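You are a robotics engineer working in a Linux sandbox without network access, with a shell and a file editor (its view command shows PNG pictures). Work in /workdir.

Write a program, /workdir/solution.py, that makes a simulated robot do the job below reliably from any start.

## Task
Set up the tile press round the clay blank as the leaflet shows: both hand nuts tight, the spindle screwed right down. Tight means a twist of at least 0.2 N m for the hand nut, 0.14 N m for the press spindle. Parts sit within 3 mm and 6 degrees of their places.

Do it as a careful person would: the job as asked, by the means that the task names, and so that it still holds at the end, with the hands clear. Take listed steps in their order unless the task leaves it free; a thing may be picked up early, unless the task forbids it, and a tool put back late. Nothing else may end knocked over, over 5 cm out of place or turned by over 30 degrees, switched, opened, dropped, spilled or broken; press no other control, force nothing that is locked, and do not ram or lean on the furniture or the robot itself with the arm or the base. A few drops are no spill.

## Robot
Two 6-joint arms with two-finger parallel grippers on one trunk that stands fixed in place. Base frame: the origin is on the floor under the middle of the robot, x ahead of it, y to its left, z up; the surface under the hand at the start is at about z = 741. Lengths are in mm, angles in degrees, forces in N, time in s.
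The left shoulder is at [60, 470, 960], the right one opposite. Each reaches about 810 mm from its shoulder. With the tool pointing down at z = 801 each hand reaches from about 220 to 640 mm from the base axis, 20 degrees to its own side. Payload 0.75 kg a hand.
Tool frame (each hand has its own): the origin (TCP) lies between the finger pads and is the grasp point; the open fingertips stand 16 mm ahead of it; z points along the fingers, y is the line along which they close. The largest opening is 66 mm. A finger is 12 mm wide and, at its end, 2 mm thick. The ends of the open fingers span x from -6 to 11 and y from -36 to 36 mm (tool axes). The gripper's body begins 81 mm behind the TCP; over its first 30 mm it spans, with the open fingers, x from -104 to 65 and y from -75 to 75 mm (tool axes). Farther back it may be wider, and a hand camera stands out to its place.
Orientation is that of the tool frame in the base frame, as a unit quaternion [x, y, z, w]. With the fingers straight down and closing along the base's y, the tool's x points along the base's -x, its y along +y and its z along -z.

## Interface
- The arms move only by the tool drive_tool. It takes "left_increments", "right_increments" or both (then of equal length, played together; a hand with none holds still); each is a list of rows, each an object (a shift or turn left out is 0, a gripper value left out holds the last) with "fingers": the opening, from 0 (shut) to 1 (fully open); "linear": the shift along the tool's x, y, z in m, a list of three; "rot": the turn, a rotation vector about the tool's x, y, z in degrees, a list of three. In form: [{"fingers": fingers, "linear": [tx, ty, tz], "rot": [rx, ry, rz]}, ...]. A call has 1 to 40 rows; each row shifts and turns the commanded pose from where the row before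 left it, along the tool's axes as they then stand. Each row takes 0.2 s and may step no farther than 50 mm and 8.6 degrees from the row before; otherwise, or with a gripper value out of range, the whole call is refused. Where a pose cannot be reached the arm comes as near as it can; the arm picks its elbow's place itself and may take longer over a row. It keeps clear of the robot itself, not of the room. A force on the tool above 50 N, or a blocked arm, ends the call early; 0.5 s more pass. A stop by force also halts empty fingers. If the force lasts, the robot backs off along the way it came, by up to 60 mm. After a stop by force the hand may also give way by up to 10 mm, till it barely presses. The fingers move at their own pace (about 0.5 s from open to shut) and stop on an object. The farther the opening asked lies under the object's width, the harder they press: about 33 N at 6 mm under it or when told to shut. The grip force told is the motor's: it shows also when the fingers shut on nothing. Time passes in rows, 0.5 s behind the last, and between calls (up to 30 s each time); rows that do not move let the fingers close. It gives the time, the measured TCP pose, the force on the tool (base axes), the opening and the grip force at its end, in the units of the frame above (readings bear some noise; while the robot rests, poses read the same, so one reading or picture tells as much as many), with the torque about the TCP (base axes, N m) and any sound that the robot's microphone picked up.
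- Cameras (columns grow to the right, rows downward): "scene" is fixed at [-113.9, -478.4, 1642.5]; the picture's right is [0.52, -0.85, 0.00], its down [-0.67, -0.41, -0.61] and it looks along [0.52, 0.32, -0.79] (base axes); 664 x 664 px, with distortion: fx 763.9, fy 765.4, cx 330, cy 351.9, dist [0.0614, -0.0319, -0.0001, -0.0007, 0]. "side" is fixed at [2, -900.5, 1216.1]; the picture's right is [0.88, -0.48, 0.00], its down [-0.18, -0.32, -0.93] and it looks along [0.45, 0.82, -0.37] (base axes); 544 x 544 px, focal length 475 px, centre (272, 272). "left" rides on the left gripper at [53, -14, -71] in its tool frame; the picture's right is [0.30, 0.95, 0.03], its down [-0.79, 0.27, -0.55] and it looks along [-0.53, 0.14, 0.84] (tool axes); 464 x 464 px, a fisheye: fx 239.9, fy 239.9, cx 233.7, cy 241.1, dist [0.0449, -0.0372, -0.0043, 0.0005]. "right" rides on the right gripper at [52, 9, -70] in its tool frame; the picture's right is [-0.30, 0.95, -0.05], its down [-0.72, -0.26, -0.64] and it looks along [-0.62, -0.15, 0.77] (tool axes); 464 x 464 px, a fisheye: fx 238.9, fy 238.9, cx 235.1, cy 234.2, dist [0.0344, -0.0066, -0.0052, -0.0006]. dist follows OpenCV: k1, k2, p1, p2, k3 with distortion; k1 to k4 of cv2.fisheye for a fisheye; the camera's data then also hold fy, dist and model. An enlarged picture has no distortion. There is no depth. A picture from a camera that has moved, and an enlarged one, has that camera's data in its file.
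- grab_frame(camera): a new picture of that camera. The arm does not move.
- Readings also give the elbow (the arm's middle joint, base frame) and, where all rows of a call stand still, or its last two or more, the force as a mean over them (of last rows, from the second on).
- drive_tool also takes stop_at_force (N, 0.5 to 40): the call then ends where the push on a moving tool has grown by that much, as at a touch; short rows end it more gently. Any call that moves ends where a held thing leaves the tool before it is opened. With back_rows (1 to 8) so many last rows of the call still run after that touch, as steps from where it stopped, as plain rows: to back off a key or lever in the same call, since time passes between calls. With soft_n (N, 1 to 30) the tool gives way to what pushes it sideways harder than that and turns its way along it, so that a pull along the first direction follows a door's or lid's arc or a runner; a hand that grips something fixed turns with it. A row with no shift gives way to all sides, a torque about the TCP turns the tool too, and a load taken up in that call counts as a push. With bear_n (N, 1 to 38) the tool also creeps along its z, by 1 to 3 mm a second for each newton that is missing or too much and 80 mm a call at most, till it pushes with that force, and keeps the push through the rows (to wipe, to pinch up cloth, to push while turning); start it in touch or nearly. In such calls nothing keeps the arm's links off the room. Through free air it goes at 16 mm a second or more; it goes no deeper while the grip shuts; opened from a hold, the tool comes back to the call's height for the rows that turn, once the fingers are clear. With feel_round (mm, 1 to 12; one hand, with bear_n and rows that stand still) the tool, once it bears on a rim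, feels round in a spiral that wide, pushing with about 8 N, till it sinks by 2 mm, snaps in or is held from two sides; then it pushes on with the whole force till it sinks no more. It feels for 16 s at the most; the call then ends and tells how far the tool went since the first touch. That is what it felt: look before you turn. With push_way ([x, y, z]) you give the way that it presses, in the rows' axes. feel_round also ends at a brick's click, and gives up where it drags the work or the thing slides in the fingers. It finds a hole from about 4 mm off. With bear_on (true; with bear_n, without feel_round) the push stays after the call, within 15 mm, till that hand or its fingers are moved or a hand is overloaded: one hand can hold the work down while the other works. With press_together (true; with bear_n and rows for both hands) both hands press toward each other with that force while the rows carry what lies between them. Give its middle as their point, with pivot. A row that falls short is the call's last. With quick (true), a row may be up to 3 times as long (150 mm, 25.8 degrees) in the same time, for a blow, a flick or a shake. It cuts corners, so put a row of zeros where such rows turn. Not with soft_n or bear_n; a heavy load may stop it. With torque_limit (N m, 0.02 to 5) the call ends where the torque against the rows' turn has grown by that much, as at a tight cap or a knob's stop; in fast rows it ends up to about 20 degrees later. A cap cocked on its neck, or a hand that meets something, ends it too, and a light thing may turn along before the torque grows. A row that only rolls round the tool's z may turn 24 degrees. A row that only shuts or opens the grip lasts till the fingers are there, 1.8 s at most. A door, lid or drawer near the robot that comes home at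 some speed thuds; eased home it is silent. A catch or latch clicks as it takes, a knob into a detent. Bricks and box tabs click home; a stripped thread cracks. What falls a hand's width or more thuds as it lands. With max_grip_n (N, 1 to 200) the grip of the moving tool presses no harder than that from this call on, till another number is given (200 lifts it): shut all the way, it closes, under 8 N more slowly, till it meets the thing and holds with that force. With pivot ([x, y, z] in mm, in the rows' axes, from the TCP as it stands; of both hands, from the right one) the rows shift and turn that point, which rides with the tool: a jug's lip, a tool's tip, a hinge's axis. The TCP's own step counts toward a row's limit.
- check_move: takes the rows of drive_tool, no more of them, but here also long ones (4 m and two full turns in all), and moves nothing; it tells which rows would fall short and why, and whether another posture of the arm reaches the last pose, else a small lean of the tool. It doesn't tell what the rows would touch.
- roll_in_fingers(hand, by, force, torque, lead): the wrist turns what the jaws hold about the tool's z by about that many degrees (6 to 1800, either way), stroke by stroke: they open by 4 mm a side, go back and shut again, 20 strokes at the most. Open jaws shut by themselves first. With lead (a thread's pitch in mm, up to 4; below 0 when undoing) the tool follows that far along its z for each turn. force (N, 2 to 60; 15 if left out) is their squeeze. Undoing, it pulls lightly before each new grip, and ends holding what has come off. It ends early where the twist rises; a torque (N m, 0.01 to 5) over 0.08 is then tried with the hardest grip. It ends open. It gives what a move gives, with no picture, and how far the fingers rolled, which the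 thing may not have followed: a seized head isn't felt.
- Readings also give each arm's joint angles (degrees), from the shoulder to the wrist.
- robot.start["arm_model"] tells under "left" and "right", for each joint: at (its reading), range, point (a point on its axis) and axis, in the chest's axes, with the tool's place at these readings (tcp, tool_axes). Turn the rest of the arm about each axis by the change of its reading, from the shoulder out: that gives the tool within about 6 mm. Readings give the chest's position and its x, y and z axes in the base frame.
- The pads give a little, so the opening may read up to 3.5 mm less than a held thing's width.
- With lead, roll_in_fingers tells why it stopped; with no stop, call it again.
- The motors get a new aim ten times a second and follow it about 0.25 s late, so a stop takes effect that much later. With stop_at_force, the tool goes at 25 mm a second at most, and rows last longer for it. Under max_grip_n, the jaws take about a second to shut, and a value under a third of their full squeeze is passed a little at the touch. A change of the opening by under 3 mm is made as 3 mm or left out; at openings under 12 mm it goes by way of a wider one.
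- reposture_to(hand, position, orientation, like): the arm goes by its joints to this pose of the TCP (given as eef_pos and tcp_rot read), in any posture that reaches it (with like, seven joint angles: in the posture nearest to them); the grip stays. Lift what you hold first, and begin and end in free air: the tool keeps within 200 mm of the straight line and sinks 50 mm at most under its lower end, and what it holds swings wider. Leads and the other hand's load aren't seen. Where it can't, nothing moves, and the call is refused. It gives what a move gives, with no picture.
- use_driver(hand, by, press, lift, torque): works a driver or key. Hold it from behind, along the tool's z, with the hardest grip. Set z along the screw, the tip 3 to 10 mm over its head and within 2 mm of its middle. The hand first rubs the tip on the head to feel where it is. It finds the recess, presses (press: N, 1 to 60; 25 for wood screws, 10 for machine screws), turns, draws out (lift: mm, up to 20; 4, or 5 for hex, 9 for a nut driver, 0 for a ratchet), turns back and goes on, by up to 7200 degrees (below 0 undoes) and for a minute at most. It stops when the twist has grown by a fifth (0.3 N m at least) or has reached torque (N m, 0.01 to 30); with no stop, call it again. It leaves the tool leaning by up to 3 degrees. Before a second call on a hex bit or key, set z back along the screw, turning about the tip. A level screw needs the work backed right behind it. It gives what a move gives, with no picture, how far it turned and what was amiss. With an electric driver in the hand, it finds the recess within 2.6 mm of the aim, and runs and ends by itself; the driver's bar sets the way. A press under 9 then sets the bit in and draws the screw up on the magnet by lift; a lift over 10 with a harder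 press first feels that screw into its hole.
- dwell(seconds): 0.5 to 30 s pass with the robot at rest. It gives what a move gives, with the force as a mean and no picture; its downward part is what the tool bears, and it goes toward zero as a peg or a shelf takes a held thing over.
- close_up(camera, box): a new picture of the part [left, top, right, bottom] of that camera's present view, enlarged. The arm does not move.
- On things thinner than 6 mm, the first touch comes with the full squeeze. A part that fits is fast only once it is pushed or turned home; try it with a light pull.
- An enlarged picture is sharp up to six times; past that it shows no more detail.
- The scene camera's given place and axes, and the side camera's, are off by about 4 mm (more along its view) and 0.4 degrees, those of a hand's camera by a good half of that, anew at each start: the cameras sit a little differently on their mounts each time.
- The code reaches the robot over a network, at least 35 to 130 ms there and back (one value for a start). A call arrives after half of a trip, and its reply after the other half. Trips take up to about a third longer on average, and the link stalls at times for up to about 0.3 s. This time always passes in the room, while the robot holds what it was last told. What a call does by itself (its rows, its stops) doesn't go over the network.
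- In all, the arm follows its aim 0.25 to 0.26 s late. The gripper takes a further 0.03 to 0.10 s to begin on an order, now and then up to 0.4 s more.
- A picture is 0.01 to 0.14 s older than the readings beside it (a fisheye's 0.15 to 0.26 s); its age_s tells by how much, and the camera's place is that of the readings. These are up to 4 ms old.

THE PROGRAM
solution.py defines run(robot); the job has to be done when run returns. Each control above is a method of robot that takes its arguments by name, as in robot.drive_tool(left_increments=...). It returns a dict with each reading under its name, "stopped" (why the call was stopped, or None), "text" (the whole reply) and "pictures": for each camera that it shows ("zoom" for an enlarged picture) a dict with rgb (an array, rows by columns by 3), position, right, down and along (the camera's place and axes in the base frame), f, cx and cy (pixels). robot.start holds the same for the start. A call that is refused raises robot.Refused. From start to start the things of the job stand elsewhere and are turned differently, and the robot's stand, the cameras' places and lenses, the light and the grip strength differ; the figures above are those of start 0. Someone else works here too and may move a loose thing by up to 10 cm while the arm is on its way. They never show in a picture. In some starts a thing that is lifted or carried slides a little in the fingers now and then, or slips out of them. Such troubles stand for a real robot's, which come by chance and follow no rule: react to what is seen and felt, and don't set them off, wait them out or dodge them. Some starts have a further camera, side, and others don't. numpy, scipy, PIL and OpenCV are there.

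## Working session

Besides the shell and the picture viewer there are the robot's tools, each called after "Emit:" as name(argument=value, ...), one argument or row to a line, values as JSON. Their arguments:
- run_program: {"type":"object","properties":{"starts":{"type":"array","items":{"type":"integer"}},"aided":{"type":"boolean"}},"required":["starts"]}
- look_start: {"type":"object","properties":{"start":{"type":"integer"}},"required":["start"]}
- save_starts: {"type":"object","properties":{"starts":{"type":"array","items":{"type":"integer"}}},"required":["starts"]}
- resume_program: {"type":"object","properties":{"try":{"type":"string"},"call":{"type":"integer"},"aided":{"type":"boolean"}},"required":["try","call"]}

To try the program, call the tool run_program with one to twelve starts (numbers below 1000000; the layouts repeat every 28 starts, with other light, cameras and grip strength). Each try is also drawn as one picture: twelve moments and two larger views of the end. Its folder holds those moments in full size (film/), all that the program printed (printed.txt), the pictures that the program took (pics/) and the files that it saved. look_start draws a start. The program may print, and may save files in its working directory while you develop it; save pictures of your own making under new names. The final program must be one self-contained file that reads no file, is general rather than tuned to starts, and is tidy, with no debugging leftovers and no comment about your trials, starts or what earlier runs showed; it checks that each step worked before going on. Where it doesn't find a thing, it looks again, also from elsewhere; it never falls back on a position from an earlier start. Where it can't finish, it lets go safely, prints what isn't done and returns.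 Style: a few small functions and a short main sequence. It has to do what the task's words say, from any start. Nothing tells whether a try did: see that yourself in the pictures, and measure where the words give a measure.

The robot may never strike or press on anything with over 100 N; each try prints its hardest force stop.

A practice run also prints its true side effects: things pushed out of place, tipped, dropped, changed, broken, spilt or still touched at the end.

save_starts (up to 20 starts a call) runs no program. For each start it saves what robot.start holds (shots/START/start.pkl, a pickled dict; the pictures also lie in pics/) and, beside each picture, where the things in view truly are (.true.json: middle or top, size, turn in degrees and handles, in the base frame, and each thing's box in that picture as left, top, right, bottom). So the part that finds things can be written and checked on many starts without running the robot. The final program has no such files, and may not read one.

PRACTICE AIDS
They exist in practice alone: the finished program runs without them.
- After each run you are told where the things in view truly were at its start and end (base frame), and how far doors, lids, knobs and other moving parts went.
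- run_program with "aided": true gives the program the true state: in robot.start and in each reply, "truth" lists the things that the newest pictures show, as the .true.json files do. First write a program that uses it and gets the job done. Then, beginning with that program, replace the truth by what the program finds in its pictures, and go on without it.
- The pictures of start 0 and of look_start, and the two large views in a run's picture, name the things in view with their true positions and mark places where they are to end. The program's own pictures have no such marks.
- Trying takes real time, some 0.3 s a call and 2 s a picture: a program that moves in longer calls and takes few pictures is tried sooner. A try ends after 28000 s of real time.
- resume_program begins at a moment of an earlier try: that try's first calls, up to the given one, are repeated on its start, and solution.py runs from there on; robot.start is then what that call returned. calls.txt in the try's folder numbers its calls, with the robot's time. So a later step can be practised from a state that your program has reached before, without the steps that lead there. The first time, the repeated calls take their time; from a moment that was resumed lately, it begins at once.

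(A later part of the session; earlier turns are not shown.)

Emit:
run_program(
  starts=[179,180,181,182,183,184,185,186,200],
)

```text
start 179: the program ran to its end; ended at 980 s after 625 calls; force stops 0; side effects: none; picture: runs/048_start179/film.png
truly, at the start (base frame, mm): press base middle [471.0, 96.0, 811.0], turned -161.0 degrees; guide pin middle [307.0, 190.0, 777.0], turned 64.0 degrees; guide pin middle [294.0, 153.0, 777.0], turned -14.0 degrees; flower die middle [460.0, 254.0, 756.0], turned -4.0 degrees; tile mould middle [368.0, 397.0, 759.0], turned -16.0 degrees; clay blank middle [326.0, -211.0, 755.0], turned 94.0 degrees; square punch middle [507.0, -10.0, 763.0], turned 46.0 degrees; press crossbar middle [304.0, 17.0, 759.0], turned 72.0 degrees; hand nut middle [282.0, 249.0, 758.0], turned -145.0 degrees; hand nut middle [397.0, -227.0, 758.0], turned 42.0 degrees; press spindle middle [415.0, -115.0, 765.0], turned -134.0 degrees; pin holder middle [300.0, 172.0, 759.0], turned -109.0 degrees; folded orange t-shirt middle [419.0, 607.0, 779.0]; folded orange t-shirt middle [420.0, 599.0, 759.0]; spindle holder middle [540.0, -221.0, 769.0], turned -88.0 degrees
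truly, at the end (base frame, mm): press base middle [469.0, 142.0, 811.0], turned -133.0 degrees; guide pin middle [495.0, 169.0, 780.0], turned -78.0 degrees; guide pin middle [444.0, 115.0, 780.0], turned -9.0 degrees; flower die middle [470.0, 142.0, 778.0], turned -133.0 degrees; tile mould middle [470.0, 143.0, 790.0], turned -133.0 degrees; clay blank middle [469.0, 143.0, 789.0], turned -133.0 degrees; square punch middle [470.0, 143.0, 808.0], turned 47.0 degrees; press crossbar middle [469.0, 142.0, 854.0], turned 47.0 degrees; hand nut middle [519.0, 196.0, 868.0], turned -132.0 degrees; hand nut middle [419.0, 88.0, 868.0], turned 48.0 degrees; press spindle middle [469.0, 142.0, 862.0], turned 84.0 degrees; folded orange t-shirt middle [419.0, 607.0, 779.0]; folded orange t-shirt middle [420.0, 599.0, 759.0]; pin holder middle [299.0, 172.0, 759.0], turned -109.0 degrees
Trying again, as the die is not where it was.
The press is set up.

start 180: the program ran to its end; ended at 1252 s after 767 calls; force stops 0; side effects: none; picture: runs/048_start180/film.png
truly, at the start (base frame, mm): press base middle [509.0, -152.0, 803.0], turned -98.0 degrees; guide pin middle [427.0, 129.0, 771.0], turned 76.0 degrees; guide pin middle [446.0, 97.0, 771.0], turned 146.0 degrees; flower die middle [569.0, 38.0, 751.0], turned 97.0 degrees; tile mould middle [542.0, 252.0, 754.0], turned -26.0 degrees; clay blank middle [328.0, -385.0, 750.0], turned -25.0 degrees; square punch middle [421.0, -347.0, 758.0], turned -171.0 degrees; press crossbar middle [361.0, -145.0, 754.0], turned -97.0 degrees; hand nut middle [368.0, -284.0, 752.0], turned -108.0 degrees; hand nut middle [394.0, 261.0, 752.0], turned -168.0 degrees; press spindle middle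 [706.0, -323.0, 760.0], turned -76.0 degrees; pin holder middle [436.0, 113.0, 754.0], turned -60.0 degrees; spindle holder middle [579.0, -348.0, 763.0], turned -147.0 degrees; leaflet middle [776.0, 21.0, 876.0], turned -81.0 degrees
truly, at the end (base frame, mm): press base middle [448.0, -271.0, 803.0], turned -105.0 degrees; guide pin middle [440.0, -306.0, 774.0], turned -28.0 degrees; guide pin middle [458.0, -237.0, 774.0], turned -168.0 degrees; flower die middle [449.0, -271.0, 771.0], turned -105.0 degrees; tile mould middle [449.0, -271.0, 783.0], turned -105.0 degrees; clay blank middle [448.0, -272.0, 783.0], turned -105.0 degrees; square punch middle [450.0, -271.0, 801.0], turned 165.0 degrees; press crossbar middle [449.0, -271.0, 844.0], turned 75.0 degrees; hand nut middle [430.0, -339.0, 858.0], turned -103.0 degrees; hand nut middle [466.0, -204.0, 858.0], turned 30.0 degrees; press spindle middle [449.0, -271.0, 852.0], turned -104.0 degrees; folded orange t-shirt middle [519.0, 493.0, 774.0]; folded orange t-shirt middle [514.0, 486.0, 754.0]
Trying again, as the spindle has been moved.
The press is set up.

start 181: the program ran to its end; ended at 1630 s after 974 calls; force stops 0; side effects: none; picture: runs/048_start181/film.png
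truly, at the start (base frame, mm): press base middle [565.0, -1.0, 791.0], turned 37.0 degrees; guide pin middle [379.0, 175.0, 757.0], turned 62.0 degrees; guide pin middle [375.0, 137.0, 757.0], turned 70.0 degrees; flower die middle [527.0, 120.0, 736.0], turned 76.0 degrees; tile mould middle [574.0, 243.0, 740.0], turned -127.0 degrees; clay blank middle [525.0, -271.0, 736.0], turned -32.0 degrees; square punch middle [376.0, -273.0, 744.0], turned -43.0 degrees; press crossbar middle [385.0, -17.0, 739.0], turned -82.0 degrees; hand nut middle [419.0, 257.0, 738.0], turned -71.0 degrees; hand nut middle [443.0, -227.0, 738.0], turned -45.0 degrees; press spindle middle [711.0, -182.0, 746.0], turned 46.0 degrees; pin holder middle [377.0, 156.0, 740.0], turned -96.0 degrees; folded orange t-shirt middle [422.0, 478.0, 760.0]
truly, at the end (base frame, mm): press base middle [505.0, 243.0, 791.0], turned 64.0 degrees; guide pin middle [489.0, 210.0, 760.0], turned 99.0 degrees; guide pin middle [521.0, 276.0, 760.0], turned -68.0 degrees; flower die middle [505.0, 243.0, 758.0], turned -116.0 degrees; tile mould middle [505.0, 243.0, 770.0], turned 64.0 degrees; clay blank middle [505.0, 243.0, 769.0], turned 152.0 degrees; square punch middle [504.0, 242.0, 788.0], turned -116.0 degrees; press crossbar middle [505.0, 243.0, 833.0], turned -116.0 degrees; hand nut middle [536.0, 309.0, 847.0], turned -22.0 degrees; hand nut middle [474.0, 178.0, 847.0], turned -162.0 degrees; press spindle middle [505.0, 243.0, 841.0], turned -109.0 degrees; folded orange t-shirt middle [422.0, 478.0, 760.0]; folded orange t-shirt middle [419.0, 470.0, 740.0]
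Trying again, as the nut does not sit in its place.
The press is set up.

start 182: the program ran to its end; ended at 1136 s after 707 calls; force stops 0; side effects: none; picture: runs/048_start182/film.png
truly, at the start (base frame, mm): press base middle [404.0, -15.0, 799.0], turned -99.0 degrees; guide pin middle [291.0, 74.0, 765.0], turned 19.0 degrees; guide pin middle [271.0, 39.0, 765.0], turned 174.0 degrees; flower die middle [491.0, 148.0, 744.0], turned 132.0 degrees; tile mould middle [552.0, 53.0, 747.0], turned 27.0 degrees; clay blank middle [324.0, 270.0, 743.0], turned -73.0 degrees; square punch middle [417.0, -202.0, 751.0], turned 165.0 degrees; press crossbar middle [259.0, -121.0, 747.0], turned -98.0 degrees; hand nut middle [350.0, -268.0, 745.0], turned 84.0 degrees; hand nut middle [216.0, -330.0, 745.0], turned -144.0 degrees; press spindle middle [512.0, -267.0, 753.0], turned 167.0 degrees; pin holder middle [281.0, 57.0, 747.0], turned -120.0 degrees; spindle holder middle [444.0, -320.0, 757.0], turned -121.0 degrees; leaflet middle [768.0, -3.0, 874.0], turned -98.0 degrees
truly, at the end (base frame, mm): press base middle [373.0, 39.0, 799.0], turned -80.0 degrees; guide pin middle [367.0, 76.0, 768.0], turned -70.0 degrees; guide pin middle [380.0, 2.0, 768.0], turned -46.0 degrees; flower die middle [373.0, 40.0, 766.0], turned 99.0 degrees; tile mould middle [374.0, 39.0, 778.0], turned 100.0 degrees; clay blank middle [374.0, 39.0, 777.0], turned 10.0 degrees; square punch middle [374.0, 39.0, 797.0], turned 100.0 degrees; press crossbar middle [374.0, 40.0, 843.0], turned -80.0 degrees; hand nut middle [360.0, 112.0, 857.0], turned -163.0 degrees; hand nut middle [386.0, -34.0, 857.0], turned 64.0 degrees; press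 spindle middle [374.0, 40.0, 851.0], turned -27.0 degrees; folded orange t-shirt middle [483.0, 498.0, 767.0]; folded orange t-shirt middle [481.0, 490.0, 747.0]; spindle holder middle [443.0, -321.0, 757.0], turned -122.0 degrees
Trying again, as the right arm was stopped: stopped in row 4 (right hand): the arm was blocked; the commanded pose is now the measured one.
Trying again, as the fingers did not get hold of the spindle.
The press is set up.

start 183: the program ran to its end; ended at 1555 s after 811 calls; force stops 0; side effects: none; picture: runs/048_start183/film.png
truly, at the start (base frame, mm): press base middle [575.0, -120.0, 804.0], turned 108.0 degrees; guide pin middle [404.0, -12.0, 771.0], turned 143.0 degrees; guide pin middle [376.0, -39.0, 771.0], turned 166.0 degrees; flower die middle [413.0, -156.0, 750.0], turned 121.0 degrees; tile mould middle [528.0, 103.0, 753.0], turned 104.0 degrees; clay blank middle [415.0, 152.0, 749.0], turned 37.0 degrees; square punch middle [302.0, -317.0, 757.0], turned 62.0 degrees; press crossbar middle [304.0, 7.0, 753.0], turned 86.0 degrees; hand nut middle [388.0, -281.0, 751.0], turned -173.0 degrees; hand nut middle [320.0, -184.0, 751.0], turned -124.0 degrees; press spindle middle [659.0, -379.0, 759.0], turned -140.0 degrees; pin holder middle [390.0, -26.0, 753.0], turned -135.0 degrees; spindle holder middle [601.0, -339.0, 778.0], turned -120.0 degrees
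truly, at the end (base frame, mm): press base middle [516.0, -281.0, 804.0], turned 84.0 degrees; guide pin middle [513.0, -318.0, 774.0], turned 5.0 degrees; guide pin middle [520.0, -245.0, 774.0], turned -152.0 degrees; flower die middle [517.0, -282.0, 771.0], turned -96.0 degrees; tile mould middle [516.0, -282.0, 783.0], turned -96.0 degrees; clay blank middle [386.0, 80.0, 749.0], turned 31.0 degrees; square punch middle [302.0, -317.0, 757.0], turned 62.0 degrees; press crossbar middle [304.0, 7.0, 753.0], turned 86.0 degrees; hand nut middle [388.0, -281.0, 751.0], turned -173.0 degrees; hand nut middle [320.0, -184.0, 751.0], turned -124.0 degrees; press spindle middle [659.0, -379.0, 759.0], turned -140.0 degrees; folded orange t-shirt middle [491.0, 414.0, 773.0]; folded orange t-shirt middle [483.0, 411.0, 753.0]
Trying again, as something has been moved where the mould is to go.
Trying again, as the fingers did not get hold of the clay.
Trying again, as the fingers did not get hold of the clay.
Trying again, as the fingers did not get hold of the clay.
Trying again, as the fingers did not get hold of the clay.
Trying again, as the fingers did not get hold of the clay.
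Trying again, as the clay is not where it was.
Trying again, as the fingers did not get hold of the clay.
Trying again, as the fingers did not get hold of the clay.
Trying again, as the fingers did not get hold of the clay.
Given up, as the clay is not to be found lying so that it can be used. Not done: clay, punch, crossbar, nut, nut, spindle.

start 184: the program ran to its end; ended at 1218 s after 768 calls; force stops 0; side effects: none; picture: runs/048_start184/film.png
truly, at the start (base frame, mm): press base middle [571.0, -123.0, 799.0], turned 16.0 degrees; guide pin middle [397.0, 25.0, 765.0], turned -57.0 degrees; guide pin middle [380.0, -10.0, 765.0], turned 168.0 degrees; flower die middle [619.0, 83.0, 744.0], turned -142.0 degrees; tile mould middle [381.0, 194.0, 747.0], turned -102.0 degrees; clay blank middle [479.0, 177.0, 743.0], turned -119.0 degrees; square punch middle [356.0, -371.0, 751.0], turned 128.0 degrees; press crossbar middle [414.0, -145.0, 747.0], turned -82.0 degrees; hand nut middle [335.0, -311.0, 746.0], turned -116.0 degrees; hand nut middle [394.0, -318.0, 746.0], turned 23.0 degrees; press spindle middle [488.0, -357.0, 753.0], turned -104.0 degrees; pin holder middle [388.0, 8.0, 747.0], turned -115.0 degrees; spindle holder middle [589.0, -380.0, 757.0], turned -39.0 degrees
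truly, at the end (base frame, mm): press base middle [457.0, -217.0, 799.0], turned -21.0 degrees; guide pin middle [492.0, -231.0, 768.0], turned -167.0 degrees; guide pin middle [422.0, -204.0, 768.0], turned -100.0 degrees; flower die middle [457.0, -216.0, 766.0], turned 159.0 degrees; tile mould middle [457.0, -217.0, 778.0], turned -21.0 degrees; clay blank middle [458.0, -217.0, 777.0], turned 159.0 degrees; square punch middle [457.0, -218.0, 796.0], turned 69.0 degrees; press crossbar middle [456.0, -218.0, 842.0], turned 159.0 degrees; hand nut middle [525.0, -244.0, 856.0], turned 15.0 degrees; hand nut middle [388.0, -191.0, 856.0], turned 178.0 degrees; press spindle middle [456.0, -218.0, 850.0], turned 138.0 degrees; folded orange t-shirt middle [557.0, 443.0, 767.0]; folded orange t-shirt middle [548.0, 441.0, 747.0]
The press is set up.

start 185: the program ran to its end; ended at 1290 s after 758 calls; force stops 0; side effects: none; picture: runs/048_start185/film.png
truly, at the start (base frame, mm): press base middle [528.0, 11.0, 808.0], turned -89.0 degrees; guide pin middle [357.0, 281.0, 773.0], turned 95.0 degrees; guide pin middle [336.0, 248.0, 773.0], turned 105.0 degrees; flower die middle [477.0, 179.0, 752.0], turned -76.0 degrees; tile mould middle [616.0, 307.0, 755.0], turned 30.0 degrees; clay blank middle [404.0, -152.0, 751.0], turned 91.0 degrees; square punch middle [286.0, -224.0, 759.0], turned 94.0 degrees; press crossbar middle [357.0, 18.0, 755.0], turned -80.0 degrees; hand nut middle [313.0, -165.0, 753.0], turned -66.0 degrees; hand nut middle [426.0, 404.0, 753.0], turned -116.0 degrees; press spindle middle [461.0, -262.0, 761.0], turned 5.0 degrees; pin holder middle [346.0, 264.0, 755.0], turned -122.0 degrees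; spindle holder middle [520.0, -198.0, 765.0], turned 46.0 degrees
truly, at the end (base frame, mm): press base middle [468.0, 262.0, 808.0], turned -85.0 degrees; guide pin middle [465.0, 299.0, 776.0], turned -19.0 degrees; guide pin middle [472.0, 224.0, 776.0], turned 174.0 degrees; flower die middle [469.0, 261.0, 774.0], turned 95.0 degrees; tile mould middle [469.0, 261.0, 786.0], turned 95.0 degrees; clay blank middle [469.0, 261.0, 786.0], turned 96.0 degrees; square punch middle [468.0, 261.0, 805.0], turned -85.0 degrees; press crossbar middle [469.0, 261.0, 852.0], turned -85.0 degrees; hand nut middle [475.0, 187.0, 866.0], turned 161.0 degrees; hand nut middle [461.0, 336.0, 866.0], turned 116.0 degrees; press spindle middle [469.0, 261.0, 860.0], turned 157.0 degrees; folded orange t-shirt middle [414.0, 606.0, 775.0]; folded orange t-shirt middle [410.0, 599.0, 755.0]; pin holder middle [344.0, 266.0, 755.0], turned -123.0 degrees
Trying again, as the left arm was stopped: stopped in row 4 (left hand): the held thing left the tool; the commanded pose is now the measured one.
Trying again, as the right arm was stopped: stopped in row 1 (right hand): the held thing left the tool; the commanded pose is now the measured one.
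Trying again, as the right arm was stopped: stopped in row 7 (right hand): the held thing left the tool; the commanded pose is now the measured one.
The press is set up.

start 186: the program ran to its end; ended at 1267 s after 788 calls; force stops 0; side effects: none; picture: runs/048_start186/film.png
truly, at the start (base frame, mm): press base middle [565.0, -4.0, 796.0], turned 130.0 degrees; guide pin middle [463.0, 126.0, 763.0], turned 115.0 degrees; guide pin middle [438.0, 98.0, 763.0], turned 44.0 degrees; flower die middle [356.0, 274.0, 743.0], turned 84.0 degrees; tile mould middle [511.0, 253.0, 746.0], turned -65.0 degrees; clay blank middle [465.0, 341.0, 742.0], turned 80.0 degrees; square punch middle [337.0, 3.0, 750.0], turned 25.0 degrees; press crossbar middle [411.0, -36.0, 746.0], turned 88.0 degrees; hand nut middle [370.0, -171.0, 744.0], turned -81.0 degrees; hand nut middle [323.0, -184.0, 744.0], turned -34.0 degrees; press spindle middle [497.0, -278.0, 752.0], turned -47.0 degrees; pin holder middle [451.0, 112.0, 746.0], turned -133.0 degrees; spindle holder middle [549.0, -230.0, 770.0], turned 130.0 degrees
truly, at the end (base frame, mm): press base middle [534.0, 235.0, 796.0], turned 60.0 degrees; guide pin middle [516.0, 203.0, 766.0], turned 98.0 degrees; guide pin middle [551.0, 265.0, 766.0], turned -153.0 degrees; flower die middle [533.0, 234.0, 764.0], turned -120.0 degrees; tile mould middle [534.0, 235.0, 775.0], turned 60.0 degrees; clay blank middle [534.0, 235.0, 775.0], turned -120.0 degrees; square punch middle [534.0, 235.0, 793.0], turned 150.0 degrees; press crossbar middle [533.0, 234.0, 837.0], turned -120.0 degrees; hand nut middle [499.0, 174.0, 851.0], turned 32.0 degrees; hand nut middle [569.0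, 296.0, 851.0], turned -14.0 degrees; press spindle middle [533.0, 234.0, 845.0], turned 63.0 degrees; folded orange t-shirt middle [398.0, 581.0, 767.0]; folded orange t-shirt middle [393.0, 574.0, 747.0]
The press is set up.

start 200: the program ran to its end; ended at 1111 s after 676 calls; force stops 0; side effects: none; picture: runs/048_start200/film.png
truly, at the start (base frame, mm): press base middle [411.0, 57.0, 794.0], turned 114.0 degrees; guide pin middle [256.0, 241.0, 761.0], turned -128.0 degrees; guide pin middle [270.0, 206.0, 761.0], turned -109.0 degrees; flower die middle [468.0, 279.0, 741.0], turned 65.0 degrees; tile mould middle [570.0, 84.0, 744.0], turned -163.0 degrees; clay blank middle [433.0, 434.0, 740.0], turned -168.0 degrees; square punch middle [580.0, -144.0, 748.0], turned 172.0 degrees; press crossbar middle [253.0, -94.0, 744.0], turned 104.0 degrees; hand nut middle [334.0, -119.0, 742.0], turned -103.0 degrees; hand nut middle [354.0, -233.0, 742.0], turned -85.0 degrees; press spindle middle [489.0, -192.0, 750.0], turned 139.0 degrees; spindle holder middle [498.0, -137.0, 754.0], turned -100.0 degrees; pin holder middle [263.0, 224.0, 744.0], turned -68.0 degrees
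truly, at the end (base frame, mm): press base middle [365.0, 38.0, 794.0], turned 86.0 degrees; guide pin middle [363.0, 2.0, 764.0], turned -36.0 degrees; guide pin middle [368.0, 74.0, 764.0], turned 165.0 degrees; flower die middle [366.0, 39.0, 762.0], turned -94.0 degrees; tile mould middle [365.0, 38.0, 773.0], turned 86.0 degrees; clay blank middle [367.0, 38.0, 773.0], turned 176.0 degrees; square punch middle [366.0, 38.0, 791.0], turned 176.0 degrees; press crossbar middle [366.0, 39.0, 835.0], turned 86.0 degrees; hand nut middle [370.0, 109.0, 849.0], turned -98.0 degrees; hand nut middle [361.0, -33.0, 849.0], turned -145.0 degrees; press spindle middle [366.0, 39.0, 843.0], turned -136.0 degrees; folded orange t-shirt middle [357.0, 632.0, 764.0]; folded orange t-shirt middle [353.0, 625.0, 744.0]; pin holder middle [261.0, 225.0, 744.0], turned -68.0 degrees
Trying again, as the spindle did not stay where it was laid.
The press is set up.
```

```bash
cd /workdir && ls && cat dev/lg.sh && dev/lg.sh 048_start183 | grep -n -i -E "grip|clay|hold" | head -80
```

```text
dev
old
pics
runs
shots
solution.py
src
start0
#!/bin/bash
# lg.sh run [t0 t1]
awk -v a=${2:-0} -v b=${3:-99999} '($1+0>=a && $1+0<=b) || $1 !~ /^[0-9]+$/' /workdir/runs/$1/log.txt | grep -v "   lower" | cut -c1-170 | awk '/ snap /{printf "  [s%s]\n",$3;next}{print}' | sed ':a;N;$!ba;s/\n  \[s/  [s/g' | tr -s ' '
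11:73 found pin holder 0.71
12:73 found clay 0.61
13:73 found spindle holder 0.64
46:235 gripped 6.5 7.65 32.7
47:242 hold pin 0.31 [-0.43 -0.04 -0.05 -0.27 0.02 0.17] 0.67 [-0.97 -0.09 -0.45 -0.44 1.69 0.14] [s12]
61:272 gripped 6.5 7.65 32.5
62:281 hold pin 0.3 [ 0.1 -0.11 0.01 0.19 0.04 -0.11] 0.55 [-1.31 -0.26 -0.61 0.1 1.84 -0.04] [s20]
76:310 gripped 53.4 53.54 33.2
77:321 hold die 0.7 [ 0.2 -0.28 -0.3 -0.42 0.13 -0.13] 0.7 [ 0.2 -0.28 -0.3 -0.42 0.13 -0.13] [s28]
87:351 search clay 110 [ 0.02 0.74 90. 0.23]
88:351 neighbour clay 0.17 0.74 [-1.46 -9.87 -2.97 -0.04 0.05 1.23]
90:369 search clay 110 [ 0.02 0.7 90.01 0.46]
91:369 neighbour clay 0.12 0.7 [ 0.65 10.74 2.79 0.02 -0.04 -0.26]
98:397 gripped 53.6 53.54 32.8
99:408 hold mould 0.54 [ 0.35 0. 0.1 -0.64 -0.21 -0.13] 0.63 [ 0.21 0.26 -0.03 -3.26 -1.17 -0.35] [s37]
106:440 gripped 53.4 53.54 32.8
107:453 hold mould 0.35 [ 0.38 -0.37 0.07 -0.18 0.01 -0.19] 0.62 [-1.52 0.43 7.49 2.21 1.35 -0.52] [s42]
115:474 MARK step 4 clay
116:474 plan clay 1.17 now 0.0 direct 6.56 arm 0 via [380. 75. 720.68] lean 0.02 0.0 w 41.11
117:497 locate clay 0.73 [-0.92 -2.07 4.33 0.03 -0.03 -0.42] [s47]
118:500 locate clay 0.76 [-0.58 -0.21 0.17 0.02 0. 0.15] [s48]
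119:506 locate clay 0.76 [-0.23 -0.16 0.02 -0. 0.02 0.09] [s49]
120:506 pick clay off [-1.54 0.59 0.02 0.11 0.19 0.25]
121:508 gripped 41.3 41.11 3.9
122:513 hold clay 0.67 [ 0.11 0.2 -0.41 -0.11 -0.17 0.02] 0.76 [ 0.35 0.06 -1.44 2.2 1.49 0.76] [s50]
123:520 locate clay 0.44 [ 2.97 -1.98 -0.94 0.01 0. 1.36] [s51]
124:520 plan clay 0.46 now 0.4 direct 0.46 arm 1 goal [ 516.72 -279.19 771.5 ] lean 15.0 14.71 w 41.11
125:535 locate clay 0.61 [ 9.86 0.3 3.02 -0.01 -0.01 -0.49] [s52]
126:540 locate clay 0.52 [ 0.99 -0.32 -0.78 -0.01 0.01 -0.15] [s53]
127:542 locate clay 0.54 [-0.17 0.18 -1.09 -0.02 0.01 -0.06] [s54]
128:542 pick clay off [ 0.33 0.26 -0.05 -0.1 -0.04 -0.08]
129:547 gripped 0.0 41.11 19.6
130:547 TROUBLE the fingers did not get hold of the clay
131:571 search clay 170 [ 0.04 0.6 90.02 0.33 4.66 0.66 90.77 0.37 0.01 0.27] [s55]
132:571 plan clay 0.49 now 0.43 direct 0.49 arm 1 goal [ 516.72 -279.19 771.5 ] lean 15.01 14.71 w 41.11
133:592 locate clay 0.51 [ 4.99 -1.67 1.27 0.03 0.03 -0.45] [s56]
134:595 locate clay 0.54 [ 0.44 -0.27 -1.64 -0.01 0.01 -0.12] [s57]
135:599 locate clay 0.5 [-0.02 -0.3 -1.34 -0.01 -0. -0.26] [s58]
136:599 pick clay off [-1.08 -0.54 -2.44 -0.42 0.23 -0.07]
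137:603 gripped 0.0 41.11 5.0
138:603 TROUBLE the fingers did not get hold of the clay
139:627 search clay 170 [ 0.04 0.52 90.03 0.34 4.57 0.46 90.28 0.42 0.01 0.28] [s59]
140:627 plan clay 0.49 now 0.43 direct 0.49 arm 1 goal [ 516.72 -279.19 771.5 ] lean 15.02 14.71 w 41.11
141:647 locate clay 0.51 [ 5.41 -1.72 2.13 0.01 0.05 -0.43] [s60]
142:652 locate clay 0.54 [-0.03 0.04 -1.27 -0.01 0.01 -0.3 ] [s61]
143:654 locate clay 0.49 [ 0.21 -0.55 -1.18 -0. -0.02 -0.15] [s62]
144:654 pick clay off [ 0.59 -1.06 -2.08 -0.04 0.07 0.25]
145:658 gripped 0.0 41.11 1.9
146:658 TROUBLE the fingers did not get hold of the clay
147:682 search clay 170 [ 0.03 0.49 90.02 0.34 3.87 0.41 90.46 0.4 0.01 0.27]
148:758 search clay 2000 [ 0.06 0.42 89.97 0.38 4.17 0.49 64.34 0.27 0.01 0.35] [s63]
149:758 plan clay 0.57 now 0.46 direct 0.57 arm 1 goal [ 516.72 -279.19 771.5 ] lean 20.0 19.71 w 41.11
150:779 locate clay 0.53 [-3.33 -6.33 3.71 0.02 0.01 2.6 ] [s64]
151:782 locate clay 0.5 [-0.59 -0.26 -2.47 -0.01 -0. -0.2 ] [s65]
152:786 locate clay 0.49 [-0.34 -0.49 -1.84 0. -0.01 -0.18] [s66]
153:786 pick clay off [ 0.21 0.58 -0.67 0.06 -0.15 -0.08]
154:790 gripped 0.0 41.11 6.8
155:790 TROUBLE the fingers did not get hold of the clay
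156:814 search clay 170 [ 0.02 0.4 90.02 0.31 4.83 0.44 90.6 0.4 0.01 0.27]
157:890 search clay 2000 [ 0.05 0.42 89.99 0.38 4.84 0.45 63.93 0.28 0.01 0.33] [s67]
158:890 plan clay 0.49 now 0.43 direct 0.49 arm 1 goal [ 516.72 -279.19 771.5 ] lean 15.01 14.71 w 41.11
159:911 locate clay 0.52 [ 5.36 -1.35 2.61 0. 0.03 -0.8 ] [s68]
160:914 locate clay 0.54 [ 0.55 -0.23 -1.35 -0.01 0.01 -0.07] [s69]
161:917 locate clay 0.52 [-0.45 -0.21 -1.91 -0. -0.01 -0.19] [s70]
162:917 pick clay off [-0.53 -0.52 -1.6 -0.2 -0.06 -0.25]
163:921 gripped 0.0 41.11 5.2
164:921 TROUBLE the fingers did not get hold of the clay
165:945 search clay 170 [ 0.04 0.36 90.04 0.34 5.05 0.38 90.74 0.45 0.01 0.28]
166:1020 search clay 2000 [ 0.04 0.36 90. 0.31 2.59 0.4 63.91 0.26 0.01 0.31] [s71]
167:1020 plan clay 2.46 now 0.43 direct 2.76 arm 1 via [ 475.26 -105. 741.24] lean 16.72 15.0 w 41.11
168:1047 locate clay 0.27 [ 2.11 0.61 0.16 -0.02 -0.03 3.9 ] [s72]
169:1047 TROUBLE the clay is not where it was
170:1070 search clay 170 [ 0.03 0.38 90.01 0.34 4.96 0.38 94.96 0.38 0.01 0.26]
171:1145 search clay 2000 [ 0.04 0.33 90. 0.34 5.75 0.41 64.4 0.26 0.01 0.28] [s73]
172:1145 plan clay 0.55 now 0.44 direct 0.55 arm 1 goal [ 516.72 -279.19 771.5 ] lean 20.0 19.71 w 41.11
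173:1166 locate clay 0.51 [-3.74 -6.47 3.87 0.02 0.03 -1.75] [s74]
174:1169 locate clay 0.52 [-0.53 -0.46 -2.68 -0. -0.02 0.03] [s75]
175:1173 locate clay 0.51 [-0.07 -0.1 -1.73 0. 0. -0.22] [s76]
176:1173 pick clay off [-0.6 -0.62 -1.63 -0.11 0.04 -0.25]
177:1177 gripped 0.0 41.11 19.2
```

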